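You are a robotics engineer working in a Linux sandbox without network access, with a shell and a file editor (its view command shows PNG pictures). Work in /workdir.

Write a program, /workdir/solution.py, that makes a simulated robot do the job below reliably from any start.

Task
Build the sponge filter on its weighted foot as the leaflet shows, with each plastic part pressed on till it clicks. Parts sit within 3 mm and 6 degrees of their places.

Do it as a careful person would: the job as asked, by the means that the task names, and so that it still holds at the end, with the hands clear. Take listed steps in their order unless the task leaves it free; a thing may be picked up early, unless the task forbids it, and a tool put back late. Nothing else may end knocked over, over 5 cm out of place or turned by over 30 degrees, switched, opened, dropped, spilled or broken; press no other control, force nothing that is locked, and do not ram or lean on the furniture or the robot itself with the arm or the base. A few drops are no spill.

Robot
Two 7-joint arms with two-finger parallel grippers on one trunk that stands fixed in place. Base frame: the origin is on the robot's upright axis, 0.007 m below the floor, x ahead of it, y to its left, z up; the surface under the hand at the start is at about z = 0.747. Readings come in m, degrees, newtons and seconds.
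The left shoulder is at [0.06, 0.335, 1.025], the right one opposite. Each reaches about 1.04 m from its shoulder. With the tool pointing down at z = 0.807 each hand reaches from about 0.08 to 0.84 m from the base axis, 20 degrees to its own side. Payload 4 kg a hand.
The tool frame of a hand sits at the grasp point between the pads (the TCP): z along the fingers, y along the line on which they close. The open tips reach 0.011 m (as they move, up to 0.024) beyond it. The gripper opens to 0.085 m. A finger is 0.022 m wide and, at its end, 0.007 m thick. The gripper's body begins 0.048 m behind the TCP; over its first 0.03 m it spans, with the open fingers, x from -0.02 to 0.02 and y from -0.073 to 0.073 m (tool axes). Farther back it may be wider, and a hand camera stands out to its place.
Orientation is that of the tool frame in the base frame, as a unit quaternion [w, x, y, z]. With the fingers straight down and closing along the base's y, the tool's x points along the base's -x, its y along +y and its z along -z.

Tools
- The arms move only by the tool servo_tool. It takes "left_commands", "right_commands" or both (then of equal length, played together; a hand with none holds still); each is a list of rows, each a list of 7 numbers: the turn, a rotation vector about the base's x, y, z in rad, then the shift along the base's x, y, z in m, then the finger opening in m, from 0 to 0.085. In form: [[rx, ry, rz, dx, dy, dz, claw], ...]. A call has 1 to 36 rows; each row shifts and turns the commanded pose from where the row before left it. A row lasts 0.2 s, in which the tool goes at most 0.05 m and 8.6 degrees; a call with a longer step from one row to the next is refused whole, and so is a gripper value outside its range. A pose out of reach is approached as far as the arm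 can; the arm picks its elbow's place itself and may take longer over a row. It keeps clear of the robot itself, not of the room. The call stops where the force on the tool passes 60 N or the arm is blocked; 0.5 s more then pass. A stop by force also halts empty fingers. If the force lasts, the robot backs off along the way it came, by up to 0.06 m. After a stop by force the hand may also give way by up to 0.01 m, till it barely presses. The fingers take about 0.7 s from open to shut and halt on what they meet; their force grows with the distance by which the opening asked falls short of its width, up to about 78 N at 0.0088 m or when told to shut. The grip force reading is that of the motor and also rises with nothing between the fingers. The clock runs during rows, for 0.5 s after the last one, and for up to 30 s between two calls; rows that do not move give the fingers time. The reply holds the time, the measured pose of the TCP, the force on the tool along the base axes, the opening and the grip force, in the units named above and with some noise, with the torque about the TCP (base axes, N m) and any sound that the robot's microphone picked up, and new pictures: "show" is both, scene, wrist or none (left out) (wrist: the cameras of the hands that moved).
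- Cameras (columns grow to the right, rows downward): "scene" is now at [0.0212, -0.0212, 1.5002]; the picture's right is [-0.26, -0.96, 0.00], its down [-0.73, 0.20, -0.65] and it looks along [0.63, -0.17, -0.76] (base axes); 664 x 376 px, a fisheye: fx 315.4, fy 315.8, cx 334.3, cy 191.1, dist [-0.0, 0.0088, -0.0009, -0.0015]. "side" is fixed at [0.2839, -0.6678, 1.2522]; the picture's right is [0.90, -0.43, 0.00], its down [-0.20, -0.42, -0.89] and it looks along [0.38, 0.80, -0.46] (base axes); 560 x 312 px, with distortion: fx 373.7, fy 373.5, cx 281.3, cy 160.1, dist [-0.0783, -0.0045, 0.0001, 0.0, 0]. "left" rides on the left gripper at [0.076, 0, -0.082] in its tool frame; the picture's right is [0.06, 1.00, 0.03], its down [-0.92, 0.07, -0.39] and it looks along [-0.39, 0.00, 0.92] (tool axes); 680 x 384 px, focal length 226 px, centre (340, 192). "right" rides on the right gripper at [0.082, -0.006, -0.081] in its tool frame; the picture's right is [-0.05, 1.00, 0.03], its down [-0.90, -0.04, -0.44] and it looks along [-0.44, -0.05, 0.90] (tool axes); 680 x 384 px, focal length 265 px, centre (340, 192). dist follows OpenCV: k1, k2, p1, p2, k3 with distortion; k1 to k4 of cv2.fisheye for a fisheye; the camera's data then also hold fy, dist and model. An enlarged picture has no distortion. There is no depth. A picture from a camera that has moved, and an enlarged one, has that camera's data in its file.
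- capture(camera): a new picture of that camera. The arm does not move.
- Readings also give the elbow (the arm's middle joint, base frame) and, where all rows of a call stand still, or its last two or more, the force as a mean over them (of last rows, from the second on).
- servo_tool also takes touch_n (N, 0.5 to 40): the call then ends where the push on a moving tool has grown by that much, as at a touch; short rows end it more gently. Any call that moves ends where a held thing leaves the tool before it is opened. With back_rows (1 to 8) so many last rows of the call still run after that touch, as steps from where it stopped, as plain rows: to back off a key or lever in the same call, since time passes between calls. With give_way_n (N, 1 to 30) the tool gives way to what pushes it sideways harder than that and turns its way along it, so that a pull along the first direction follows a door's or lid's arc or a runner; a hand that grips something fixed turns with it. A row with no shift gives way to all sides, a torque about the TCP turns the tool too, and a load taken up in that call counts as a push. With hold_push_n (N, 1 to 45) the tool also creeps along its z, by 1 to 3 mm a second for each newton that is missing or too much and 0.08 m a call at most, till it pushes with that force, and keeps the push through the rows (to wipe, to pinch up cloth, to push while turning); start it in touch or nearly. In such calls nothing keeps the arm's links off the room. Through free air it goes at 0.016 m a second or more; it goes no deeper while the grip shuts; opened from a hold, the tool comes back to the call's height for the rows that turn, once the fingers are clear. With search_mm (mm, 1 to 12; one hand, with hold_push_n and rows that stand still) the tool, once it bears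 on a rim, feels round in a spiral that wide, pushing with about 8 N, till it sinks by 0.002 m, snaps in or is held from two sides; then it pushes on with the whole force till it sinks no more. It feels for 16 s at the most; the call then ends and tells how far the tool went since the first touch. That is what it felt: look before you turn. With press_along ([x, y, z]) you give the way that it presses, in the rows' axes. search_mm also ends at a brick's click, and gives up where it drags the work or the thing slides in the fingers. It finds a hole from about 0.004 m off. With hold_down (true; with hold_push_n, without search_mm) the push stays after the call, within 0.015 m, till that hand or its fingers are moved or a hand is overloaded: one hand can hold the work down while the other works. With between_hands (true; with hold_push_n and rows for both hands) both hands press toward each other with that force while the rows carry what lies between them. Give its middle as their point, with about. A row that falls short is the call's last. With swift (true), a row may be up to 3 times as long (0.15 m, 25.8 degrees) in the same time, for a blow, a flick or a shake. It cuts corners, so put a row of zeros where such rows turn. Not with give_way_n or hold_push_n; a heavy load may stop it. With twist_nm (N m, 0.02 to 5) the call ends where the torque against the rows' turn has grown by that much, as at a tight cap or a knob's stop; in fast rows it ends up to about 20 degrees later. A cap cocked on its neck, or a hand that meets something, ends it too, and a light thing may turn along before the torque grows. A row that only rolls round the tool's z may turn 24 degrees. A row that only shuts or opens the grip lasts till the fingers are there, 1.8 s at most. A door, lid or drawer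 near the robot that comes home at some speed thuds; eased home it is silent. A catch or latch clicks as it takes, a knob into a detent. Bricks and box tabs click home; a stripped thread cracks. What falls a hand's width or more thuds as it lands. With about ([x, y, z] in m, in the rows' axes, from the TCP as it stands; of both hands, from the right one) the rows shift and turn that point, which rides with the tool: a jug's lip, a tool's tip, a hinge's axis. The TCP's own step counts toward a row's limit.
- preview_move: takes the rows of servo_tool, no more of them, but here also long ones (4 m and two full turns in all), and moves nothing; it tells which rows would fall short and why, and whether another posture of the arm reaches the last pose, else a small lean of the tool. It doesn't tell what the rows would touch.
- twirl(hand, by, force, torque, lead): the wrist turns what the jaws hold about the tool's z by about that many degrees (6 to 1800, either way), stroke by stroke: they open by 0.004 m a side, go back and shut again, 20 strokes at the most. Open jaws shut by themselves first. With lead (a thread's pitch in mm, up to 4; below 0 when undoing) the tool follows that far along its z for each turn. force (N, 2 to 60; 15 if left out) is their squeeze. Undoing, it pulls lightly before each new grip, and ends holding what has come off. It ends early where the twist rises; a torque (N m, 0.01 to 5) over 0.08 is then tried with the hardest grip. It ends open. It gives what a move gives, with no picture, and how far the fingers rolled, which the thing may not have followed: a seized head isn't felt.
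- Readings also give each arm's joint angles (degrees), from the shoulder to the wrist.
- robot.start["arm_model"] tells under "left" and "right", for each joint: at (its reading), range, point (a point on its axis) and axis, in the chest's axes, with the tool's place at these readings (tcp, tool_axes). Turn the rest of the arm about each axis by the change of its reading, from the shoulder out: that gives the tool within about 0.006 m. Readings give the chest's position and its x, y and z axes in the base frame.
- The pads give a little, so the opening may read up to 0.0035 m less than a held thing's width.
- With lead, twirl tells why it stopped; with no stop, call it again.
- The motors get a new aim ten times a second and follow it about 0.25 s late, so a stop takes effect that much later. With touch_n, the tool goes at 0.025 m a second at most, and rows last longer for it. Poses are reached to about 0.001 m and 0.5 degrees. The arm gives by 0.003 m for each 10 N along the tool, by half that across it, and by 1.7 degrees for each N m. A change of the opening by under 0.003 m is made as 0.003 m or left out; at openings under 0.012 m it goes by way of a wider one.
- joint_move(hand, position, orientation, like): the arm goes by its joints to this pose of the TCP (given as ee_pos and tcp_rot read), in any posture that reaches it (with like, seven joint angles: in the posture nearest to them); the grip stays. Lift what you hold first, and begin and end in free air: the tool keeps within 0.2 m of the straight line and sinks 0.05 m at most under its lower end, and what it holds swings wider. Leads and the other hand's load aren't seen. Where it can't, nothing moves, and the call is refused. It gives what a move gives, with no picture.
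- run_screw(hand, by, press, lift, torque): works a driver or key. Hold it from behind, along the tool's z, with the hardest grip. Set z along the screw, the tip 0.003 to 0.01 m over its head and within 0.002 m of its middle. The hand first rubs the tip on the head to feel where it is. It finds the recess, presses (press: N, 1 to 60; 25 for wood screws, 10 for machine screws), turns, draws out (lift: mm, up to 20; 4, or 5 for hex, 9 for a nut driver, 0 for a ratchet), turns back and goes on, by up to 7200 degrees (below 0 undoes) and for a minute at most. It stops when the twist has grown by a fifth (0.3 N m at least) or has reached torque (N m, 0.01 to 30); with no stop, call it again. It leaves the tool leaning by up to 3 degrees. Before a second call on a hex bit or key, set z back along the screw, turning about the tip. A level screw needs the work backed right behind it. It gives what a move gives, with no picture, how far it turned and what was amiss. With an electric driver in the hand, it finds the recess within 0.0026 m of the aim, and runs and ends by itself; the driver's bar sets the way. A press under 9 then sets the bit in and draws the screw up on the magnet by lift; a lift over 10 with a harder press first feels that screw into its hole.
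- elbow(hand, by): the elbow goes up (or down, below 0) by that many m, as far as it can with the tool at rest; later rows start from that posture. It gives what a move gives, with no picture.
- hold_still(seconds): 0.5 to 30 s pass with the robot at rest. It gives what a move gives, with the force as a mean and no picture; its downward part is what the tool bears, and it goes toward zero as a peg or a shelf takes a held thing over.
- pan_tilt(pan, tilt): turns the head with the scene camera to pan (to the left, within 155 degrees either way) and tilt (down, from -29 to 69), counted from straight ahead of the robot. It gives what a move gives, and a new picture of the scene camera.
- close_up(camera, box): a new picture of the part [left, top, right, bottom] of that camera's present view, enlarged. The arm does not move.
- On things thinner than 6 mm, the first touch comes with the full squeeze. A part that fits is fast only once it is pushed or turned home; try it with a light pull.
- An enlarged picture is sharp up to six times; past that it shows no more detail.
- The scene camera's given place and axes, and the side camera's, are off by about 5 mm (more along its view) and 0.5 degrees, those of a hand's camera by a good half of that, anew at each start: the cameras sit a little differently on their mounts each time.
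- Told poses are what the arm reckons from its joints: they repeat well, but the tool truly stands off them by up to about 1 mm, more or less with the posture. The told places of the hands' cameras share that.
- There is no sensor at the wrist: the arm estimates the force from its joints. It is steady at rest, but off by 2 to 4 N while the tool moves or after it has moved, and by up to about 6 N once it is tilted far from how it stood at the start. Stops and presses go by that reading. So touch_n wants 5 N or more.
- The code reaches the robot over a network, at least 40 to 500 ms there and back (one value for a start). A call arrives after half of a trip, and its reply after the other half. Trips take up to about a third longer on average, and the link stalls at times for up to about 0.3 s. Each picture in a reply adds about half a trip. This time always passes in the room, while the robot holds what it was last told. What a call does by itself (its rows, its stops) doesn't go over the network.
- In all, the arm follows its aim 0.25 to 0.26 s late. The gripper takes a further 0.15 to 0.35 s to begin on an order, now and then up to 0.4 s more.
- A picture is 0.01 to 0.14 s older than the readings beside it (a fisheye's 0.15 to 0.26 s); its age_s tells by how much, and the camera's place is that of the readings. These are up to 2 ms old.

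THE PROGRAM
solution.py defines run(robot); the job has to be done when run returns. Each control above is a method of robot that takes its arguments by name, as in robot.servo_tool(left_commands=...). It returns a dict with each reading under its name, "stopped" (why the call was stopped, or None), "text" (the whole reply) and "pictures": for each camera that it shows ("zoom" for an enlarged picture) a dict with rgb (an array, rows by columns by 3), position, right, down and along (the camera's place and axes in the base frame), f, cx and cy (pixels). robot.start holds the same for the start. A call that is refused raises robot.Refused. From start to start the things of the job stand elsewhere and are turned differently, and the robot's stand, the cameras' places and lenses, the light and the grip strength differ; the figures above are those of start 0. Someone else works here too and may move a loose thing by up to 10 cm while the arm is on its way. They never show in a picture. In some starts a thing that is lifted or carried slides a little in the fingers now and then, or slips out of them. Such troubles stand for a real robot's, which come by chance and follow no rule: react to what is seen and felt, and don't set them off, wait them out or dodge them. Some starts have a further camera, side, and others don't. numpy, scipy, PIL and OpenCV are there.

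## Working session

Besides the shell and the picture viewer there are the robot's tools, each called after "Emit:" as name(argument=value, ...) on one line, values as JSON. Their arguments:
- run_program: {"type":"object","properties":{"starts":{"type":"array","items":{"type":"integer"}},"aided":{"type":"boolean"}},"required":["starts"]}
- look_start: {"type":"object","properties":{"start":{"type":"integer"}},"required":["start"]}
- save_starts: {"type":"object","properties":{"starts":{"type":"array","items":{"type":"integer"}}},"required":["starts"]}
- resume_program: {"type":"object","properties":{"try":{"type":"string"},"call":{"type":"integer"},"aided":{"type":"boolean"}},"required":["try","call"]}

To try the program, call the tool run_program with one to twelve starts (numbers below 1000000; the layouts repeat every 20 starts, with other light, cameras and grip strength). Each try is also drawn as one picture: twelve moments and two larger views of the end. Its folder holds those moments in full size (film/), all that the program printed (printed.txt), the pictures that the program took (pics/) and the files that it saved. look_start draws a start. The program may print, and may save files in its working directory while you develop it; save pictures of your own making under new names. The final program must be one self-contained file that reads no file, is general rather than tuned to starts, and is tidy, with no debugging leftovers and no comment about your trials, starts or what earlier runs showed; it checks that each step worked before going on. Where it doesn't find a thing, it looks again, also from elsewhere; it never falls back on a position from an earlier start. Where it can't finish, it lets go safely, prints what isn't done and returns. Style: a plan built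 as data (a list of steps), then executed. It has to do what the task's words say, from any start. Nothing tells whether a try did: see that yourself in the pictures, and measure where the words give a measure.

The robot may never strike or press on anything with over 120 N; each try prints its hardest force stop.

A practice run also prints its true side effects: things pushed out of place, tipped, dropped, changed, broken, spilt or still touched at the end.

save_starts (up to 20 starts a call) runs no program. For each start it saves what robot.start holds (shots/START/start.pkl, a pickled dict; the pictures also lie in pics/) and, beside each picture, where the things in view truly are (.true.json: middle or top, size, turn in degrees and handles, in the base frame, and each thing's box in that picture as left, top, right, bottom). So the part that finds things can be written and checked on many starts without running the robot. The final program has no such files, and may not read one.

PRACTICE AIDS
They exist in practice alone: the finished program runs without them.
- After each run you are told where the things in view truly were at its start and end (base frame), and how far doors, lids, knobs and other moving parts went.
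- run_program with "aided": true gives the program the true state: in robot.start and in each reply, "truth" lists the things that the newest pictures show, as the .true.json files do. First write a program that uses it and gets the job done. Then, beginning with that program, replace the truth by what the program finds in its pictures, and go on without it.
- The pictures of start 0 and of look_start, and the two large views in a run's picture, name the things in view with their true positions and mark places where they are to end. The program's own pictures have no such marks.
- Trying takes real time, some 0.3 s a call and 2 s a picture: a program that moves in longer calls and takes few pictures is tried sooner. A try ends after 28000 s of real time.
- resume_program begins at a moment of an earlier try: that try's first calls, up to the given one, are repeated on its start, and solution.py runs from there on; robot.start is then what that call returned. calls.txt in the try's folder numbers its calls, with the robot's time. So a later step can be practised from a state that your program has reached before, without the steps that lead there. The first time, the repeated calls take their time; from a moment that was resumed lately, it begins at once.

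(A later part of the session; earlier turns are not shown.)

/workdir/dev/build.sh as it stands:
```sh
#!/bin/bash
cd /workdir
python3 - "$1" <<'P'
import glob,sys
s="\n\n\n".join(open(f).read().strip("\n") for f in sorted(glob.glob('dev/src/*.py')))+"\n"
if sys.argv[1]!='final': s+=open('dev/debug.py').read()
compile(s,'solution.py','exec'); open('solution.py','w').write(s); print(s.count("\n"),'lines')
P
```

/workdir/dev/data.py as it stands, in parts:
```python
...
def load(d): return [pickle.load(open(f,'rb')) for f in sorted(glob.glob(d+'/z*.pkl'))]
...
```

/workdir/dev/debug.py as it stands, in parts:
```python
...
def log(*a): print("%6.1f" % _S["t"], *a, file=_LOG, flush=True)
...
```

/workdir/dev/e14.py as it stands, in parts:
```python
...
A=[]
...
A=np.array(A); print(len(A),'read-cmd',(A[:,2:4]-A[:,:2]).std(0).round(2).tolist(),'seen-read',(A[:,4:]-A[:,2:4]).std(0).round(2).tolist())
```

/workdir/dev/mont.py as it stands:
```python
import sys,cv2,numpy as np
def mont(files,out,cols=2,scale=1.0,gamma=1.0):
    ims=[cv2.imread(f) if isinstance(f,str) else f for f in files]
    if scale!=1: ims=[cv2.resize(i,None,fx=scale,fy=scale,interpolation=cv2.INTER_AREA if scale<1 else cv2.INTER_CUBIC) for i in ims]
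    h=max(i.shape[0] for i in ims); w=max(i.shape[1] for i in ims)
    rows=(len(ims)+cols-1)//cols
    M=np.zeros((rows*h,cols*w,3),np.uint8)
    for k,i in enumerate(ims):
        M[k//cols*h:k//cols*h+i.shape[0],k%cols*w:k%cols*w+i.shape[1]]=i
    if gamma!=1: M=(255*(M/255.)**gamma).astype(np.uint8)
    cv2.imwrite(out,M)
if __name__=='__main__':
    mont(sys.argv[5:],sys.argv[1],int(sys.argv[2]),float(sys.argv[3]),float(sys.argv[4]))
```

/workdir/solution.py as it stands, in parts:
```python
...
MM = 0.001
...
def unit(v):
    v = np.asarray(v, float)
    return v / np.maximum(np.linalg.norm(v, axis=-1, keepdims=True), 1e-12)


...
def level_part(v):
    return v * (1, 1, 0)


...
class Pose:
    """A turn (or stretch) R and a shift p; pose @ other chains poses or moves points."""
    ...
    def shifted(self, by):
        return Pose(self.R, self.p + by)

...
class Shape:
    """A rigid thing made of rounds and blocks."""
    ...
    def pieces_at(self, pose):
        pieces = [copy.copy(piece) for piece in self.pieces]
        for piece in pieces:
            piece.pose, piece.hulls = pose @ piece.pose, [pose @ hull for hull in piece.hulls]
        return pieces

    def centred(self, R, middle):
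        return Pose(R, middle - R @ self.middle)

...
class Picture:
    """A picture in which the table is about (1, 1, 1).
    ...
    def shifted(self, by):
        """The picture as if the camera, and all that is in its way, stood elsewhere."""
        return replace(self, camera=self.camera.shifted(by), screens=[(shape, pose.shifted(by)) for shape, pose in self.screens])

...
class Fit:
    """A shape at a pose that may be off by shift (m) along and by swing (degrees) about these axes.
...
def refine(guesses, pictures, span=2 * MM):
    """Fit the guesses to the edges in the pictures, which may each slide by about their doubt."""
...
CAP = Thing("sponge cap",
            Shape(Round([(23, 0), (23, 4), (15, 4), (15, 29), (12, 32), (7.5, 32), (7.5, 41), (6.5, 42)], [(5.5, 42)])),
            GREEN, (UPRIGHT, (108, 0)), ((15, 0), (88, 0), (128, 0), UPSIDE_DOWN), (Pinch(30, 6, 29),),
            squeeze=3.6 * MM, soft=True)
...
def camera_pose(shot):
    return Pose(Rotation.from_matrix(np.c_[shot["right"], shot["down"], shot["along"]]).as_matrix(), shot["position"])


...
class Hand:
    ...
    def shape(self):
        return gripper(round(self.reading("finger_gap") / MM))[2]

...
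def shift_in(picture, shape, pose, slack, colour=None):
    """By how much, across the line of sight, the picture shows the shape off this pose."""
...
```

View /workdir/v/a.png

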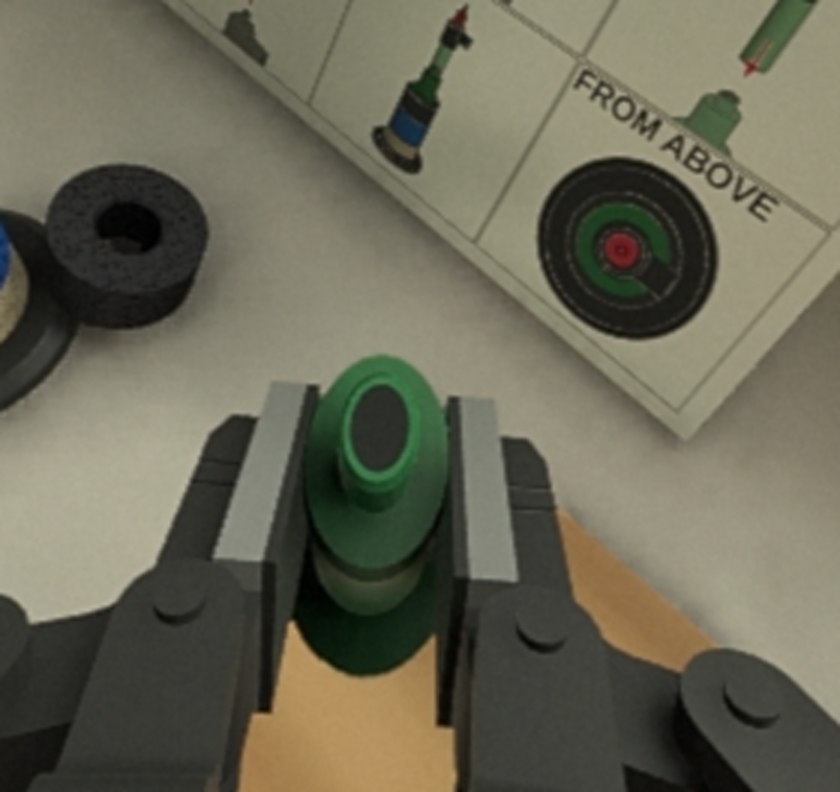

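```bash
cd /workdir && dev/build.sh && cat > dev/e15.py <<'EOF'
import sys,json,os; sys.path.insert(0,'/workdir'); os.chdir('/tmp')
from solution import *
j=json.load(open('/workdir/runs/046_start64/pics/638_right.json'))
im=cv2.imread('/workdir/runs/046_start64/pics/638_right.png')[...,::-1]
k=3
im=cv2.resize(im,None,fx=k,fy=k,interpolation=cv2.INTER_CUBIC)
P=Picture(np.float32(im)/150,camera_pose(j),j['f']*k,np.array([j['cx'],j['cy']])*k-.5)
across=unit(level_part(P.camera.x))
mid=np.array([.713,-.42,.921])
for a in (.3,.33,.36,.39):
  out=[]
  for b in (0,.05,.1,.15,.2,.25,.3):
    along=np.cross(across,Z)
    sh=Shape(*CAP.shape.pieces_at(Pose(np.eye(3)+b*np.outer(along,along)-a*np.outer(across,across))))
    pose=sh.centred(np.eye(3),mid); pose=pose.shifted(shift_in(P,sh,pose,6*MM))
    f=refine([Fit(sh,pose,1*MM,1)],[P],1*MM)[0]
    out.append('%.2f'%f.support)
  print(a,out)
EOF
OMP_NUM_THREADS=1 python3 dev/e15.py; cat dev/src/40_finding.py | sed -n 1,215p
```

```text
2240 lines
0.3 ['0.37', '0.36', '0.29', '0.25', '0.31', '0.25', '0.23']
0.33 ['0.47', '0.44', '0.34', '0.30', '0.27', '0.23', '0.23']
0.36 ['0.46', '0.35', '0.34', '0.30', '0.26', '0.22', '0.23']
0.39 ['0.41', '0.34', '0.30', '0.24', '0.23', '0.20', '0.27']
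# ---------------------------------------------------------------- finding the things in pictures

WORK_AREA = (0.25, 1.1), (-0.85, 0.8)


@dataclass
class Sighting:
    """Where a thing seems to be from one eye, with the share of its picture that agrees."""

    score: float
    pose: Pose
    eye: np.ndarray

    def middle_when(self, thing, R, level):
        """The point of the line of sight at which the thing's middle is if it rests turned by R."""
        ray = self.pose @ thing.shape.middle - self.eye
        under = 0 if thing is FOOT or thing in BOARDS else BOARD_HEIGHT / 2
        return self.eye + ray * (level + under + thing.shape.rest_height(R) - self.eye[2]) / ray[2]


def peaks(response, least, share, radius, count):
    """The middles of the highest hills of a response, each cut off at this share of its height."""
    found = []
    while len(found) < count and response.max() > least:
        _, height, _, top = cv2.minMaxLoc(response)
        near = cv2.circle(np.zeros(response.shape, np.uint8), top, int(radius), 1, -1)
        hills = cv2.connectedComponents(near * (response > share * height))[1]
        hill = hills == hills[top[::-1]]
        response[grown(np.uint8(hill), 3) > 0] = 0
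        found.append(np.argwhere(hill).mean(0)[::-1])
    return found


class TableMap:
    """Close-ups from one place, joined to a picture of the table's plane at 1 mm a pixel and evened out in light."""

    def __init__(self, pictures, level):
        (near, far), (right, left) = WORK_AREA
        eye = pictures[0].camera.p
        chart = Picture(np.zeros((round((far - near) / MM), round((left - right) / MM), 3), np.float32),
                        Pose(np.c_[-Y, -X, -Z], eye), (eye[2] - level) / MM, np.array([left - eye[1], far - eye[0]]) / MM)
        self.chart, self.level = chart, level
        self.points = chart.on_level(np.dstack(np.meshgrid(*map(np.arange, chart.size))), level)
        total = np.full((*self.points.shape[:2], 1), 1e-6, np.float32)
        for picture in pictures:
            pixels = np.float32(picture.project(self.points))
            weight = replace(picture, image=depth_in(np.pad(np.ones(picture.size[::-1] - 2), 1)).clip(0, 40))
            weight = weight.sample(pixels)[..., None]
            chart.image += picture.sample(pixels) * weight
            total += weight
        chart.image /= total
        self.open = total[..., 0] >= 1
        for screen in pictures[0].screens:
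            self.cover(*screen)
        self.even_out()
        chart.image[total[..., 0] < 1] = 1

    def even_out(self):
        small = cv2.resize(self.chart.image * self.open[..., None], None, fx=0.125, fy=0.125, interpolation=cv2.INTER_AREA)
        light = np.ones_like(small)
        for sigma in (20, 12, 8):
            bare = (np.linalg.norm(tones(small / light) / (0.35, 0.09, 0.09), axis=2, keepdims=True) < 1).repeat(3, 2)
            light = (blurred(small * bare, sigma) + 0.01 * light) / (blurred(bare, sigma) + 0.01)
        self.chart.image /= cv2.resize(light, tuple(self.chart.size))

    def cover(self, shape, pose):
        self.open &= grown(self.chart.silhouette(shape, pose), 5) == 0

    def claim(self, thing, pose):
        """Take the pixels of this thing out of the search for others."""
        inside = grown(self.chart.silhouette(thing.shape, pose), 3) > 0
        self.open[inside] &= thing.colour(self.chart.image[inside]) < 0.2

    def colour_spots(self, thing):
        """Pixels round which the thing's colour gathers in about its size."""
        likeness = thing.colour(blurred(self.chart.image, 1)[::2, ::2]) * self.open[::2, ::2]
        size = thing.shape.radius / (2 * MM)
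        return peaks(blurred(likeness, 0.7 * size) - blurred(likeness, 2 * size), 0.06, 0.35, thing.shape.reach / MM, 4)

    def circle_spots(self, thing):
        """Pixels round which edges form a circle as wide as the thing."""
        maps = edge_maps(blurred(self.chart.image, 1)[::2, ::2])
        rim = np.round(circle(thing.shape.radius / (2 * MM), 0, 16)).astype(int)
        response = np.mean([np.roll(grown(maps[k % 8], 1), (-v, -u), (0, 1)) for k, (u, v, _) in enumerate(rim)], 0)
        return peaks(blurred(response, 0.7) * (depth_in(self.open) > 10)[::2, ::2], 0.3, 0.7, thing.shape.radius / MM, 2)

    def sightings(self, thing):
        """The thing tried in all its rests at its likely spots; the best come first."""
        spots = self.colour_spots(thing)
        if thing in (FOOT, *RINGS):
            spots += [spot for spot in self.circle_spots(thing) if all(np.linalg.norm(spot - s) > 8 for s in spots)]
        score = attrgetter("score")
        return sorted((max((self.sighting(thing, rest, 2 * spot) for rest in thing.rests), key=score) for spot in spots),
                      key=score, reverse=True)

    def sighting(self, thing, rest, pixel):
        shape, eye, turns = thing.shape, self.chart.camera.p, thing.turns(*rest, 3 if thing in BOARDS else 12)
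        rough = Sighting(0, shape.centred(turns[0], self.chart.on_level(pixel, self.level)), eye)
        step, slack = max(shape.reach / 40, 0.8 * MM), min(0.5 * shape.reach, 0.04)
        score, pose = search(shape, [self.chart], rough.middle_when(thing, turns[0], self.level), turns,
                             offsets_within((slack, slack, 0), step), thing.colour, step)[0]
        return Sighting(score * (1 if rest[0] == thing.rests[0][0] else 0.9), pose, eye)

    def bare_points(self):
        """Points of the table with nothing round them."""
        bare = np.linalg.norm(tones(blurred(self.chart.image, 2)) / (0.5, 0.1, 0.1), axis=2) < 1
        return self.points[::20, ::20][depth_in(np.pad((bare & self.open)[:-1], ((0, 1), (0, 0))))[::20, ::20] > 25]

    def clutter(self):
        """Points that cover all else of some size on the table, each thing taken for a heap."""
        odd = np.linalg.norm(tones(blurred(self.chart.image, 2)) / (1.1, 0.25, 0.25), axis=2) > 1
        heaps = grown(np.uint8(depth_in(odd & self.open) > 12), 12)
        heights = np.minimum(15 + 1.5 * depth_in(heaps), 110) * MM
        return (self.points + heights[..., None] * Z)[::6, ::6][heaps[::6, ::6] > 0]


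def colour_share(thing, pose, pictures):
    shares = [thing.colour(picture.sample(pixels)) for picture in pictures
              if len(pixels := picture.surface(thing.shape, pose))]
    return np.concatenate([[0.0], *shares]).mean()


def merit(thing, fit, pictures):
    """How well edges and colour bear a fit out, from 0 to 1."""
    return fit.support * (0.7 + 0.3 * colour_share(thing, fit.pose, pictures))


SURE = 0.4
ON_THE_LEVEL = {"shift": np.array([0.02, 0.02, 0.0001]), "swing": np.array([0.03, 0.03, 10])}


def best_poses(hits, count):
    return [pose for _, pose in sorted(hits, key=first, reverse=True)[:count]]


def best_fit(thing, guesses, pictures, **doubts):
    """Refine each of these poses: the merit and the pose of the best fit."""
    span = max(2 * MM, thing.shape.reach / 20)
    fits = [refine([Fit(thing.shape, pose, **doubts)], pictures, span)[0] for pose in guesses]
    return max(((merit(thing, fit, pictures), fit.pose) for fit in fits), key=first)


def measured_pose(thing, sighting, pictures, level):
    """The thing's pose in pictures from two places, or None if it isn't about where it was sighted."""
    slack, step, doubts = (0.035, 0.035, 0.02) if thing is FOOT else (0.018, 0.018, 0.012), 12, {}
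    if thing in BOARDS:
        slack, step, doubts = (0.02, 0.02, 0), 3, ON_THE_LEVEL
    offsets = offsets_within(slack, max(thing.shape.reach / 28, 0.8 * MM))
    best = -1, None
    for rests in (thing.rests, thing.leans):
        if rests and best[0] < 0.65:
            hits = []
            for turns in (thing.turns(*rest, step) for rest in rests):
                middle = sighting.middle_when(thing, turns[0], level)
                hits += search(thing.shape, pictures, middle, turns, offsets, thing.colour)[:2]
            best = max(best, best_fit(thing, best_poses(hits, 5), pictures, **doubts), key=first)
    if best[0] < 0.75:
        nudges = offsets_within((1, 1, 0), 1) * max(thing.shape.reach / 20, MM)
        spins = [] if thing.round or thing in BOARDS else [best[1] @ Pose(turn(Z, spin)) for spin in range(20, 360, 20)]
        best = best_fit(thing, [*map(best[1].shifted, nudges), *spins], pictures, **doubts)
    if best[0] < SURE:
        return None
    return core_right_way_up(best[1], pictures) if thing is CORE else best[1]


def core_right_way_up(pose, pictures):
    """The core's slots come nearer to its lower end than to its upper one."""
    def slots_near_lower_end(pose):
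        points = pose @ np.vstack([circle(10.8 * MM, z * MM, 90) for z in (14, 16, 18)])
        return sum(np.abs(np.diff(picture.sample(picture.project(points))[:, 1]))
                   @ picture.behind((CORE.shape, pose)).shows(points)[1:] for picture in pictures)

    if pose.z[2] > 0.9:
        return pose
    return max(pose, pose @ CORE.end_for_end, key=slots_near_lower_end)


def find_pegs(board, pictures):
    """The pose of the pair of pegs at one end of the board, or None if it has none."""
    fits = [refine([Fit(PEGS, board @ Pose(turn(Z, angle)), 2 * MM, 0.5)], pictures)[0] for angle in (0, 180)]
    best = max(fits, key=attrgetter("support"))
    return best.pose if best.support > 0.28 else None


def find_leaflet(picture, places):
    """The rough pose of the leaflet at one of these places, or None. It is known by its dark first and last drawings."""
    light = replace(picture, image=blurred(tones(picture.image)[..., 0], 4 * MM * picture.scale(places.mean(0))))
    ink = (PANELS[[0, -1], None] + offsets_within((0.025, 0, 0), 0.025) - 0.01 * Z).reshape(-1, 3)
    paper = (PANELS[1:-1, None] + grid((-0.034, 0.034), [0], (-0.015, 0.008))).reshape(-1, 3)
    hits = []
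    for yaw in range(-126, -53, 3):
        R = turn(Z, yaw) @ turn(X, -LEAFLET_LEAN)
        dark, white = (light.sample(picture.project(places[:, None] + probes @ R.T)) for probes in (ink, paper))
        scores = white.mean(1) - 2 * white.std(1) - dark.mean(1) - dark.std(1)
        hits.append((scores.max(), Pose(R, places[scores.argmax()])))
    score, pose = max(hits, key=first)
    return pose if score > 0.4 else None


def fitted_leaflet(picture, rough):
    turns = [turn(Z, yaw) @ rough.R for yaw in range(-12, 13)]
    hits = search(LEAFLET, [picture], rough @ LEAFLET.middle, turns, offsets_within((0.03, 0.03, 0), 2 * MM), pixel=2.5 * MM)
    return refine([Fit(LEAFLET, hits[0][1], **ON_THE_LEVEL)], [picture], 4 * MM)[0].pose


def read_ring_order(picture, leaflet):
    """The rings in the order of the panels that bring them in, each drawn in the middle of its panel."""
    drawn = {CERAMIC: (-0.5, 0.1, -0.2), COARSE: (-1.1, -0.8, 0.6), FINE: (-1.4, 0, 0)}

    def tone(panel, aside):
        patch = PANELS[panel - 1] + aside * X + offsets_within((0.01, 0, 0.006), 2 * MM)
        return np.median(tones(picture.sample(picture.project(leaflet @ patch))), 0)

    seen = np.array([tone(panel, 0) - tone(panel, -0.036) for panel in RING_PANELS])
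    return min(itertools.permutations(RINGS), key=lambda order: ((seen - [drawn[part] for part in order]) ** 2).sum())
```

```bash
cd /workdir && awk '/===== lift tube/{f=1} /===== outlet/{f=0} f' runs/043_start58/log.txt | grep -vE " jm | pr | follow True| map | pegs " | sed -E 's/ +/ /g' | cut -c1-150 | head -50
```

```text
 950.7 ===== lift tube
 993.8 measured lift tube 0.76 err[-0.5 0.1 0.8] tilt 90.6/90 0.5s d063
 993.8 measured board 0.78 err[ 0.2 -0.3 -4.6] tilt 0.0/0 1.7s d064
 993.8 GRASP lift tube right cost 2.2 w 20/34 in tool [-24. -0. 16.9] pick tilt 1 roll 0 place tilt 90 hd 50 0.4s 65
1008.0 SETBACK the lift tube is no longer where it was
1008.0 again 0.20 [ 4.8 0.6 -0.5] err[-17.6 -7.3 -0.4] tilt 90.5/89 d066
1037.7 measured lift tube 0.53 err[-1.2 0.5 2.2] tilt 76.9/89 1.7s d068
1037.7 measured board 0.82 err[ 0.1 -0.1 -4.6] tilt 0.0/0 0.9s d069
1037.7 GRASP lift tube right cost 4.0 w 20/34 in tool [-47.6 0. 18.7] pick tilt 16 roll -15 place tilt 83 hd 45 0.5s 70
1050.2 SETBACK the lift tube is no longer where it was
1050.2 again 0.23 [ 3.4 -3.1 -1.2] err[ 2.3 -2.6 4.8] tilt 76.9/89 d071
1079.6 measured lift tube 0.56 err[-0.7 0.5 1.4] tilt 79.8/89 2.1s d073
1079.6 measured board 0.83 err[ 0. 0.2 -4.6] tilt 0.0/0 1.0s d074
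1079.6 GRASP lift tube right cost 4.4 w 20/34 in tool [-19.7 0. 14.4] pick tilt 15 roll 15 place tilt 100 hd 45 0.3s 75
1093.5 SETBACK the lift tube is no longer where it was
1093.5 again 0.27 [ 1. 0.1 -2.2] err[0.3 0.6 2.5] tilt 100.6/89 d076
1124.6 measured lift tube 0.54 err[-0.8 -0.7 1.7] tilt 77.8/89 1.7s d078
1124.6 measured board 0.81 err[-0.1 0. -4.6] tilt 0.0/0 0.8s d079
1124.6 GRASP lift tube right cost 5.1 w 20/34 in tool [-46.4 -0. 25.3] pick tilt 15 roll -15 place tilt 75 hd 45 0.5s 80
1137.3 SETBACK the lift tube is no longer where it was
1137.3 again 0.27 [ 2.8 -2.3 -2.6] err[ 2.1 -3. 2.9] tilt 77.9/89 d081
1166.4 measured lift tube 0.54 err[ 0.3 -0.2 0.5] tilt 77.2/89 1.8s d083
1166.4 measured board 0.77 err[-0.3 0.5 -4.6] tilt 0.0/0 0.9s d084
1166.4 GRASP lift tube right cost 8.8 w 20/34 in tool [-28.3 -0. 51.2] pick tilt 35 roll -15 place tilt 45 hd 45 0.3s 85
1181.2 SETBACK the lift tube is no longer where it was
1181.2 again 0.28 [ 4.3 -2. -4.2] err[ 4.6 -2.2 -3.7] tilt 77.2/89 d086
1209.4 measured lift tube 0.58 err[-0.5 0.4 1.2] tilt 80.7/89 1.9s d088
1209.4 measured board 0.82 err[ 0.2 0.1 -4.6] tilt 0.0/0 0.9s d089
1209.4 GRASP lift tube right cost 8.4 w 20/34 in tool [-15.9 -0. 20.8] pick tilt 22 roll 15 place tilt 83 hd 35 0.4s 90
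1222.3 SETBACK the lift tube is no longer where it was
1222.3 again 0.24 [-0.2 -0.2 -0.5] err[-0.7 0.2 3.7] tilt 99.1/89 d091
1252.1 measured lift tube 0.53 err[-0.7 -1.7 2.1] tilt 79.0/89 2.0s d093
1252.1 measured board 0.82 err[ 0.1 -0.2 -4.6] tilt 0.0/0 1.1s d094
1252.1 GRASP lift tube right cost 8.2 w 20/34 in tool [-45.7 0. 20.5] pick tilt 15 roll -15 place tilt 83 hd 45 0.4s 95
1265.5 SETBACK the lift tube is no longer where it was
1265.5 again 0.28 [ 2.1 -0.9 -0.3] err[ 1.4 -2.6 4.7] tilt 79.2/89 d096
1295.0 measured lift tube 0.58 err[-0.4 -0.9 1.6] tilt 82.5/89 2.0s d098
1295.0 measured board 0.82 err[ 0.1 -0.2 -4.6] tilt 0.0/0 1.0s d099
1295.0 GRASP lift tube right cost 8.9 w 20/34 in tool [-51.2 0. 10.9] pick tilt 23 roll 15 place tilt 100 hd 45 0.3s 100
1310.5 again 0.31 [-0.6 -1.3 -0.8] err[-1. -2.3 2.6] tilt 82.5/89 d101
1314.6 again 0.45 [ 0.7 1.7 -0.4] err[-0.3 -0.5 2.2] tilt 81.9/89 d102
1319.8 check gap 20.0 of 20.0 asked 13.0 F 38
1351.2 held 0.60 sup [65. 65.] d [-0.8 0.1 0.1] [-0.8 2.1 -0.1] rel [ -0.1 2.3 176. ] TRUE[ 0. 2. 176.] 171 foot[0.741, -0.113, 0.759] 0 gap 20.0 45/5
1361.6 held 0.67 sup [63. 72.] d [-0.6 0.5 -0.5] [ 0.9 0.6 -0. ] rel [ 0. -0.5 146.5] TRUE[ 0. -1. 147.] 179 foot[0.741, -0.113, 0.759] 0 gap 20.0 45/
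1369.9 pressed 8.9 of 8.5
1376.3 ! servo_tool None heard snap
1377.6 pressed 5.1 of 7.9
1388.3 INSPECT 0.77 sup [69. 81.] d [ 0.1 0.3 -0.7] [-0.2 -0.2 -0.1] rel [ 0. 0.2 132.9] TRUE[ 0. 0. 134.] 180 foot[0.741, -0.113, 0.759] 0 gap 34.5 -
1653.6 ===== lift tube
1653.6 TURN OVER
```

```bash
cd /workdir && python3 dev/mont.py v/a.png 1 0.8 1 runs/043_start58/d068*.jpg runs/043_start58/d083*.jpg && python3 dev/mont.py v/b.png 2 0.7 1 runs/043_start58/d066*.jpg runs/043_start58/d071*.jpg runs/043_start58/d076*.jpg runs/043_start58/d102*.jpg
```

```text
(no output)
```

View /workdir/v/a.png

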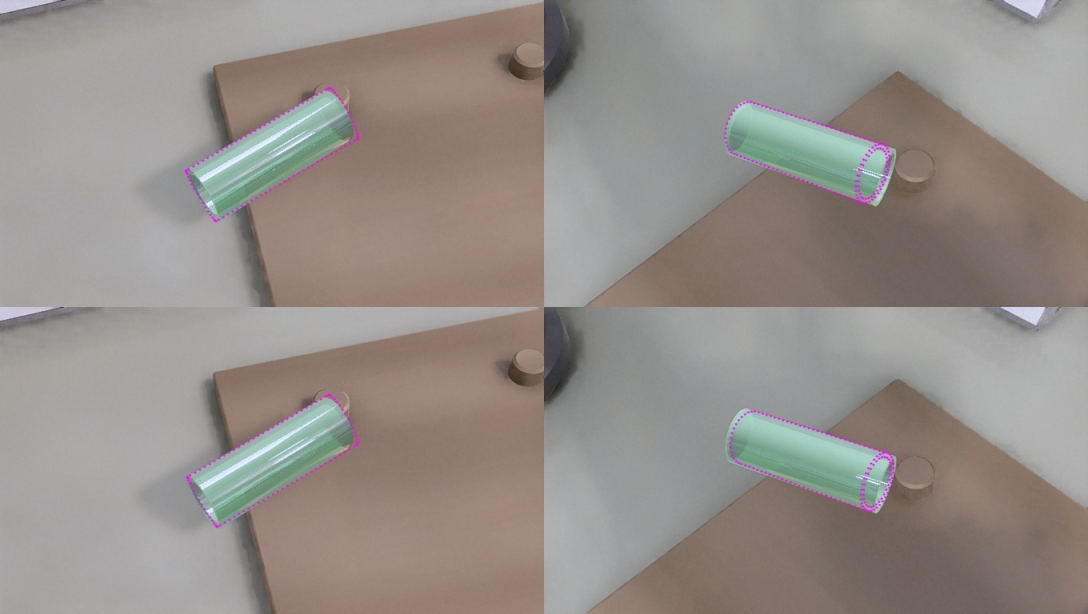

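View /workdir/v/b.png

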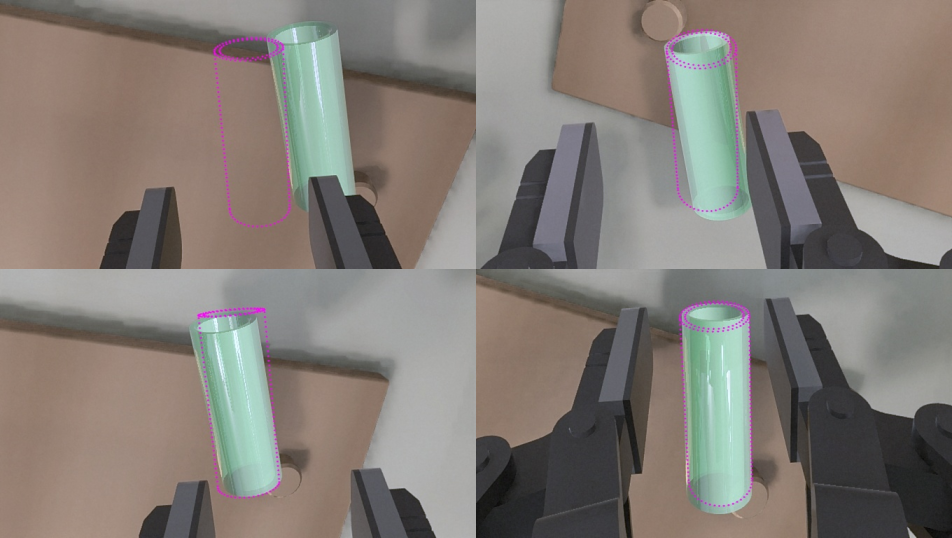

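```bash
cd /workdir && cat dev/src/50_scene.py; cat dev/runpics.py; sed -n 60,110p dev/debug.py | cut -c1-260
```

```text
# ---------------------------------------------------------------- what is known of the table

ROUGH_TABLE_HEIGHT = 0.74
ROOM_BESIDE_LEAFLET, ROOM_BEHIND_LEAFLET = 0.8, 0.16


class Setback(Exception):
    """Something did not go as meant, and has to be taken up anew from what is seen."""


class Relief:
    """The heights of what stands on the table, on a grid of 1 mm. Rough points are given a wide berth."""

    CORNER, ROWS, COLUMNS = np.array([0.2, -1.0, 0]), 1000, 2000

    def __init__(self, level, exact, rough):
        berth = cv2.dilate(self.layer(level, rough + 6 * MM * Z), np.ones((21, 21), np.uint8))
        heights = np.maximum(self.layer(level, exact), berth)
        self.widened = cache(lambda margin: grown(heights, margin) if margin < 10 else
                             cv2.dilate(heights, np.ones((2 * margin + 1,) * 2, np.uint8)))

    def cells(self, points):
        return np.int32(np.round(points[:, :2] / MM) @ (self.COLUMNS, 1))

    def layer(self, level, points):
        heights = np.full(self.ROWS * self.COLUMNS, level, np.float32)
        np.maximum.at(heights, self.cells(points - self.CORNER).clip(0, len(heights) - 1), np.float32(points[:, 2]))
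        return heights.reshape(self.ROWS, self.COLUMNS)

    def clearance(self, points, places, margin):
        """For the points moved to each of the places, their least height over all within the margin (mm) of them."""
        places = np.atleast_2d(places)
        under = self.widened(margin).take(self.cells(places - self.CORNER)[:, None] + self.cells(points), mode="clip")
        return (np.float32(points[:, 2]) - under).min(1) + places[:, 2]


class Scene:
    """Built are the parts of the filter so far, with their poses on the foot; fast are those that clicked."""

    def __init__(self):
        self.level = ROUGH_TABLE_HEIGHT
        self.bare = grid(spaced(0.4, 0.8, 0.02), spaced(-0.4, 0.4, 0.02), [self.level])
        self.clutter = np.empty((0, 3))
        self.foot = self.leaflet = None
        self.built, self.fast = {FOOT: Pose()}, [FOOT]
        self.sighted, self.measured, self.pegs = {}, {}, {}

    @property
    def socket(self):
        return self.fast[-1]

    @property
    def top(self):
        return self.foot @ self.built[self.socket] @ (self.socket.shape.height * Z)

    def filter_shape(self, without=None):
        pieces = [(part.shape, pose) for part, pose in self.built.items() if part is not without]
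        return Shape(*(piece for shape, pose in pieces for piece in shape.pieces_at(pose)))

    def screens(self, without=None):
        return [(shape, pose) for shape, pose in ((self.filter_shape(without), self.foot), (LEAFLET, self.leaflet)) if pose]

    def relief(self, without=None):
        exact = [(thing.shape, pose) for thing, pose in self.measured.items() if thing is not without]
        exact += [(PEGS, pose) for pose in self.pegs.values()] + [(self.filter_shape(without), self.foot)]
        rough = [(thing.shape, seen[0].pose) for thing, seen in self.sighted.items()
                 if seen and thing is not without and thing not in self.measured] + [(LEAFLET, self.leaflet)]
        exact, rough = ([pose @ shape.skin for shape, pose in things if pose] for things in (exact, rough))
        return Relief(self.level, np.vstack([np.empty((0, 3)), *exact]), np.vstack([self.clutter, *rough]))

    def leeway(self, points):
        """How far these points keep from where there may be walls."""
        if not self.leaflet:
            return np.inf
        beside, behind = np.array([self.leaflet.x, np.cross(Z, self.leaflet.x)]) @ (points - self.leaflet.p).T
        return min(ROOM_BESIDE_LEAFLET - abs(beside).max(), ROOM_BEHIND_LEAFLET - behind.max())

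    def take_in(self, table):
        """Note anew from a map of the table where all loose things seem to be. Gives their sightings."""
        self.sighted, self.measured, self.pegs = {}, {}, {}
        for screen in self.screens():
            table.cover(*screen)
        for thing in (*PARTS, *BOARDS):
            if not (self.foot and thing in self.built):
                self.sighted[thing] = table.sightings(thing)
                for sighting in self.sighted[thing][:1]:
                    table.claim(thing, sighting.pose)
        for thing, sightings in self.sighted.items():
            for sighting in sightings[:1]:
                table.cover(thing.shape, sighting.pose)
        self.bare, self.clutter = table.bare_points(), table.clutter()
        return self.sighted

    def measure(self, thing, pictures):
        """Find a sighted thing's pose in pictures from two places. Tells whether they show it."""
        pose = measured_pose(thing, self.sighted[thing][0], pictures, self.level)
        if pose is None:
            return False
        lowest = (pose @ thing.shape.corners)[:, 2].min()
        gap = min(lowest - self.level, lowest - self.level - BOARD_HEIGHT, key=abs)
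        self.measured[thing] = pose.shifted(-gap * Z) if self.foot and gap < 3 * MM else pose
        if thing in BOARDS:
            parts = [(part.shape, self.measured[part]) for part in PARTS if part in self.measured]
            self.pegs[thing] = find_pegs(pose, [picture.behind(*parts) for picture in pictures])
        else:
            self.clutter = self.clutter[np.linalg.norm(level_part(self.clutter - pose.p), axis=1) > 0.07]
        return True

    def neighbours(self, thing, within):
        """The sighted things that come within this distance of the thing, the nearest first."""
        middle = self.sighted[thing][0].pose @ thing.shape.middle
        gaps = {other: np.linalg.norm(level_part(seen[0].pose @ other.shape.skin - middle), axis=1).min() - thing.shape.radius
                for other, seen in self.sighted.items() if seen and other is not thing}
        return sorted((other for other in gaps if gaps[other] < within), key=gaps.get)

    def free_spots(self):
        """A bare spot with room round it in easy reach of each hand."""
        spots = self.bare[self.relief().clearance(np.zeros((1, 3)), self.bare, 60) > -MM]
        return [min(spots, key=lambda spot: np.hypot(spot[0] - 0.52, spot[1] - y)) for y in (-0.1, 0.1) if len(spots)]

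    def forget(self, thing):
        self.sighted.pop(thing, None)
        self.measured.pop(thing, None)

    def add(self, step, pose):
        """Note that the step's part, seen at this pose on the foot, is home."""
        self.forget(step.part)
        self.built[step.part] = Pose(pose.tilted_to(0), step.seat * Z + (0 if step.clicks else level_part(pose.p)))
        if step.clicks:
            self.fast.append(step.part)

    def remove_socket(self):
        del self.built[self.fast.pop()]

    def follow_filter(self, picture):
        """Find the filter again, in case it has been moved. Tells whether the picture shows it."""
        shape, hits = self.filter_shape(), []
        for reach in (0, 0.12):
            for offset in offsets_within((reach, reach, 0), 0.04):
                middle = self.foot @ shape.middle + offset
                if replace(picture, screens=()).shows(middle[None])[0]:
                    hits += search(shape, [picture], middle, [self.foot.R], offsets_within((0.022, 0.022, 0), MM),
                                   pixel=1.5 * MM)
            fits = [refine([Fit(shape, pose, **ON_THE_LEVEL)], [picture], 3 * MM)[0] for pose in best_poses(hits, 3)]
            best = max(fits, key=attrgetter("support"), default=None)
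            if best and best.support > SURE:
                if np.linalg.norm(best.pose.p - self.foot.p) > 6 * MM:
                    self.foot = Pose(self.foot.R, best.pose.p)
                return True
        return False
exec(open('/workdir/dev/fake.py').read())
import json,re
_r,_b,_=fake(); MOUNT={h.side:h.mount for h in _b.hands}
def calib(run):
    out={}
    for l in open(run+'/log.txt'):
        m=re.match(r'.*calib (\w+) \[(.*)\] \[(.*)\]',l)
        if m: out[m[1]]=Pose(Rotation.from_rotvec(np.radians(np.array(m[3].split(),float))).as_matrix(),np.array(m[2].split(),float)*MM)
    return out
def shot(path):
    d=json.load(open(path+'.json')); d['rgb']=cv2.imread(path+'.png')[...,::-1]; return d
def hand_views(run,cams=('left','right')):
    """[(n, side, whole, [zooms])]"""
    cal=calib(run); out=[]
    for f in sorted(glob.glob(run+'/pics/*.png'),key=lambda f:int(os.path.basename(f).split('_')[0])):
        n,k=os.path.basename(f)[:-4].split('_')
        if n=='000': continue
        if k=='zoom': out[-1][3].append(f[:-4])
        else: out.append((n,k,f[:-4],[]))
    return [v for v in out if v[1] in cams],cal
def load_view(v,cal,doubt):
    s=shot(v[2]); T=camera_pose(s)@MOUNT[v[1]].inverse; corr=T@cal[v[1]].inverse@T.inverse
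    mk=lambda s:Picture(np.float32(s['rgb'])/150,corr@camera_pose(s),s['f'],np.array([s['cx'],s['cy']])-.5,doubt=doubt,screens=((gripper(85)[2],T),))
    W=mk(s); Zs=balanced(W,[mk(shot(z)) for z in v[3]],.74)
    pts=grid(spaced(.4,.8,.02),spaced(-.4,.4,.02),[.74]); W.image/=commonest_colour(W.sample(W.project(pts[W.shows(pts)])))
    return W,Zs

def head_map(v,level):
    mk=lambda s:Picture(np.float32(s['rgb'])/150,camera_pose(s),s['f'],np.array([s['cx'],s['cy']])-.5,fisheye=s['dist'] if s.get('model')=='fisheye' else None,doubt=.0007)
    return TableMap(balanced(mk(shot(v[2])),[mk(shot(z)) for z in v[3]],level),level)

def mounts(start):
    S=pickle.load(open('/workdir/shots/%s/start.pkl'%start,'rb'))
    for side in('left','right'):
        T=Pose(Rotation.from_quat(np.roll(S[side+'_tcp_rot'],-1)).as_matrix(),S[side+'_ee_pos']); MOUNT[side]=T.inverse@camera_pose(S['pictures'][side])

def mounts(run):
    """the start tool pose is fingers-down; its place follows from the nominal mount if no shot is saved"""
    st=str(run).split('start')[-1]; f='/workdir/shots/%s/start.pkl'%st
    if not os.path.exists(f): return False
    S=pickle.load(open(f,'rb'))
    for side in('left','right'):
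        T=Pose(Rotation.from_quat(np.roll(S[side+'_tcp_rot'],-1)).as_matrix(),S[side+'_ee_pos']); MOUNT[side]=T.inverse@camera_pose(S['pictures'][side])
    return True
def timed_views(run):
    """views with the robot's time of their last close-up"""
    V,cal=hand_views(run,('left','right','scene')); ts=[]
    for l in open(run+'/calls.txt'):
        w=l.split()
        if len(w)<4: continue
        if w[3] in('capture','pan_tilt'): ts.append(float(w[1]))
        if w[3]=='close_up': ts[-1]=float(w[1])
    assert len(ts)==len(V),(len(ts),len(V))
    return V,np.array(ts),cal
def events(run,kind):
    """(time, part, gap, foot, rel, true, tilt, line) of each 'held' or 'INSPECT' line"""
    part=None;gap=0;foot=None
    for l in open(run+'/log.txt'):
        if '=====' in l: part=[p for p in PARTS if p.name in l][0]
        if 'check gap' in l: gap=float(l.split()[3])
        if m:=re.match(r'.*follow True \[(.*?)\]',l): foot=np.array(m[1].split(),float)*MM
        if m:=re.match(r' *([\d.]+) +'+kind+r' .*?rel \[(.*?)\] TRUE\[(.*?)\] (\d+)',l):
            yield float(m[1]),part,gap,foot,np.array(m[2].split(),float)*MM,np.array(m[3].split(),float)*MM,int(m[4]),l
    n = _save(pictures, [(thing.shape, _S["pose"])], "meas " + thing.name) if r is None or pictures[0].f > 300 or thing in BOARDS else ""
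    log(" measured", thing.name, "%.2f" % _S["merit"], "NONE" if r is None else _err(thing, r), "%.1fs" % _S["dt"], n[:4])
_wrap(globals(), "measured_pose", _mp)
_wrap(globals(), "find_pegs", lambda r, *a: log(" pegs", r and r.y))
def _ti(r, s, table):
    n = _save([table.chart], [(t.shape, v[0].pose) for t, v in r.items() if v] + s.screens(), "map")
    log(" map", " ".join("%s:%s" % (t.name.split()[-1][:4], "/".join("%.2f" % x.score for x in v[:2])) for t, v in r.items()).replace("0.", "."), "%.1fs" % _S["dt"], n[:4])
_wrap(Scene, "take_in", _ti)
_wrap(Scene, "follow_filter", lambda r, s, P: log(" follow", r, s.foot.p / MM, "%.1fs" % _S["dt"], "" if r else _save([P], [(s.filter_shape(), s.foot)], "follow")))
_wrap(Hand, "calibrate", lambda r, s: log(" calib", s.side, s.camera_error.p / MM, np.degrees(rotation_vector(s.camera_error.R))))
def _state(scene):
    P = lambda p: p and (p.R, p.p); key = lambda t: (*PARTS, *BOARDS).index(t)
    return dict(level=scene.level, bare=scene.bare, clutter=np.float32(scene.clutter), foot=P(scene.foot), leaflet=P(scene.leaflet), built={key(t): P(p) for t, p in scene.built.items()},
                measured={key(t): P(p) for t, p in scene.measured.items()}, sighted={key(t): P(v[0].pose) for t, v in scene.sighted.items() if v}, pegs=[P(p) for p in scene.pegs.values() if p])
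def _pg(g, scene, hands, part, *a):
    _S["n"] += 1; pickle.dump((_state(scene), (*PARTS, *BOARDS).index(part)), open("d%03d_scene.pkl" % _S["n"], "wb"))
    if g is None: return log(" GRASP none", part.name, "%.1fs" % _S["dt"], _S["n"])
    t, u = g.pose @ g.hold, g.goal @ g.hold
    log(" GRASP", part.name, g.hand.side, "cost %.1f" % g.cost, "w %.0f/%.0f" % (g.width / MM, g.opening / MM), "in tool", g.hold.inverse.p / MM, "pick tilt %.0f roll %.0f place tilt %.0f hd %.0f" % (angle_between(t.z, -Z), 90 - angle_between(t.y, Z), angle_be
_wrap(globals(), "plan_grasp", _pg)
def _keep(r, *a, **k): _S["last"] = r
_wrap(View, "close_up", _keep)
_la = Surveyor.look_again
def _look(s, hand, part, pose):
    try: return _la(s, hand, part, pose)
    finally: log(" again %.2f" % _S["merit"], (_S["pose"] @ part.shape.middle - pose @ part.shape.middle) / MM, _err(part, _S["pose"]), _save([_S["last"]], [(part.shape, _S["pose"])], "again")[:4])
Surveyor.look_again = _look
def _rf(r, *a, **k): _S["fits"] = r
_wrap(globals(), "refine", _rf)
def _paf(r, s, forms, guesses, pictures, *a, **k):
    sc = s.scene; part = s.step.part; pose = r or _S["pose"]; w = guesses[0].way_to(pose)
    n = _save([P.behind((sc.filter_shape(), sc.foot), (part.shape, pose)) for P in pictures], [(part.shape, pose), (sc.socket.shape, sc.foot @ sc.built[sc.socket])], "at " + part.name)
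    log(" held" if "axes" in k else " INSPECT", "NONE" if r is None else "", "%.2f" % _S["merit"], "sup", np.round([f.support * 100 for f in _S["fits"]]), "d", w[3:] / MM, np.degrees(w[:3]), "rel", (pose @ part.shape.middle - part.shape.middle - sc.foot.p) / M
_wrap(Watcher, "part_near", _paf)
def _p0(s, *a, **k): _S["press"] = (s, s.pose)
def _p1(r, s, point, depth, force, *a, **k): _S["press"] = None; log(" pressed %.1f of %.1f" % (r / MM, depth / MM))
_wrap(Hand, "press", _p1, _p0)
_wrap(Hand, "check_load", None, lambda s, **k: log(" check gap %.1f of %.1f asked %.1f F %.0f" % (s.reading("finger_gap") / MM, s.load.width / MM, s.opening / MM, s.reading("gripper_force"))))
_wrap(Builder, "turn_over", None, lambda s, step: log(" TURN OVER"))
_wrap(Builder, "perform", None, lambda s, step: log("=====", step.part.name))
_wrap(Builder, "push", None, lambda s, step, pose: log(" PUSH", step.part.name))
_run = run
def run(robot):
    t = time.time()
    try: _run(robot)
    except Exception: log("CRASH", "limit" if _S.get("sb", 0) > _LIMIT else traceback.format_exc()[-900:]); print("CRASH")
    log("END real %.0f cpu %.0f" % (time.time() - t, time.process_time()))
```

```bash
cd /workdir && cat > dev/e16.py <<'EOF'
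import glob,re,collections,numpy as np
M=collections.defaultdict(list); A=collections.defaultdict(list)
for f in sorted(glob.glob('/workdir/runs/0[34][0349]_*/log.txt')):
    part=None
    for l in open(f):
        if '=====' in l: part=l.split('===== ')[1].strip()
        m=re.match(r' *([\d.]+) +measured (.*?) ([\d.]+) err\[(.*?)\] tilt ([\d.]+)/(\d+) .*s (d\d+)',l)
        if m and m[2]!='board':
            e=np.array(m[4].split(),float); t=float(m[5]); T=int(m[6]); d=min(abs(t-T),abs(180-t-T))
            M[m[2]].append(float(m[3]))
            if d>4 or float(m[3])<.55: print(f.split('/')[3],m[1],m[2],m[3],e,t,T,m[7])
        m=re.match(r' *([\d.]+) +again ([\d.]+)',l)
        if m: A[part].append(float(m[2]))
for k in M: print(k,len(M[k]),np.percentile(M[k],[0,10,50]).round(2),'again',np.percentile(A[k] or [0],[0,5,10,50]).round(2))
EOF
python3 dev/e16.py; cat dev/e14.py | cut -c1-250
```

```text
034_start29 82.8 slotted core 0.54 [0.2 1.  2. ] 0.4 0 d004
039_start22 434.9 coarse sponge 0.48 [-0.9  4.6 -1.7] 89.7 90 d030
039_start34 584.4 coarse sponge 0.82 [-84.3  35.5  -7.6] 0.1 165 d040
039_start34 813.2 coarse sponge 0.50 [-2.000e-01  2.405e+02 -1.074e+02] 0.1 153 d053
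039_start34 910.2 coarse sponge 0.50 [  -2.2  241.3 -107.7] 0.2 156 d063
039_start34 1006.1 coarse sponge 0.50 [  -2.1  242.2 -107.5] 0.1 156 d073
039_start36 529.8 coarse sponge 0.85 [ -44.6   60.9 -108.3] 0.1 27 d035
039_start46 1164.2 fine sponge 0.54 [ 0.3 -0.3 -0.6] 16.2 161 d057
039_start47 55.4 weighted foot 0.53 [-1.2  2.4  4.3] 0.0 0 d002
039_start47 648.9 coarse sponge 0.43 [ 0.8  3.4 -0.8] 88.6 90 d043
043_start57 1215.4 outlet spout 0.50 [-3.9  3.8 -1.6] 124.8 122 d080
043_start58 1037.7 lift tube 0.53 [-1.2  0.5  2.2] 76.9 89 d068
043_start58 1079.6 lift tube 0.56 [-0.7  0.5  1.4] 79.8 89 d073
043_start58 1124.6 lift tube 0.54 [-0.8 -0.7  1.7] 77.8 89 d078
043_start58 1166.4 lift tube 0.54 [ 0.3 -0.2  0.5] 77.2 89 d083
043_start58 1209.4 lift tube 0.58 [-0.5  0.4  1.2] 80.7 89 d088
043_start58 1252.1 lift tube 0.53 [-0.7 -1.7  2.1] 79.0 89 d093
043_start58 1295.0 lift tube 0.58 [-0.4 -0.9  1.6] 82.5 89 d098
043_start63 86.3 weighted foot 0.48 [-2.1 -2.4  3.5] 0.2 0 d004
weighted foot 46 [0.48 0.71 0.81] again [0. 0. 0. 0.]
slotted core 51 [0.54 0.64 0.71] again [0.52 0.57 0.59 0.65]
ceramic ring 47 [0.64 0.7  0.75] again [0.53 0.59 0.64 0.75]
coarse sponge 60 [0.43 0.71 0.81] again [0.32 0.69 0.74 0.8 ]
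fine sponge 50 [0.54 0.69 0.86] again [0.75 0.78 0.79 0.84]
air stone 38 [0.74 0.78 0.82] again [0.67 0.7  0.71 0.78]
sponge cap 48 [0.57 0.66 0.72] again [0.57 0.63 0.63 0.7 ]
lift tube 41 [0.53 0.56 0.72] again [0.2  0.28 0.46 0.7 ]
outlet spout 53 [0.5  0.66 0.72] again [0.48 0.61 0.65 0.72]
air inlet 34 [0.62 0.68 0.75] again [0.01 0.65 0.65 0.72]
exec(open('/workdir/dev/runpics.py').read())
A=[]
for run in sorted(glob.glob('runs/040_*')):
    mounts(run) or mounts(0); V,ts,cal=timed_views(run); last=None
    for t,part,gap,foot,rel,true,tilt,l in events(run,'held'):
        k=np.searchsorted(ts,t+.01)+1; c=V[k]; tool=camera_pose(json.load(open(c[2]+'.json')))@MOUNT[c[1]].inverse
        if last and last[0] is part and abs(rel[2]-last[1][2])<.004:
            b=last[2].inverse@(foot+last[1]); moved=tool@b-last[2]@b; y=unit(level_part(tool.y)); B=np.array([np.cross(y,Z),y])
            A.append(np.r_[B@-last[1],B@moved,B@(rel-last[1])]/MM)
            if run[-2:] in('39','54'): print(run[-2:],part.name[:6],'cmd/read/seen',A[-1])
        last=part,rel,tool
A=np.array(A); print(len(A),'read-cmd',(A[:,2:4]-A[:,:2]).std(0).round(2).tolist(),'seen-read',(A[:,4:]-A[:,2:4]).std(0).round(2).tolist())
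```

Emit:
save_starts(starts=[56,58,64])

```text
shots/56: start.pkl, pics/000_scene.true.json, pics/000_right.true.json, pics/000_left.true.json, pics/000_side.true.json
shots/58: start.pkl, pics/000_scene.true.json, pics/000_right.true.json, pics/000_left.true.json, pics/000_side.true.json
shots/64: start.pkl, pics/000_scene.true.json, pics/000_right.true.json, pics/000_left.true.json, pics/000_side.true.json
```

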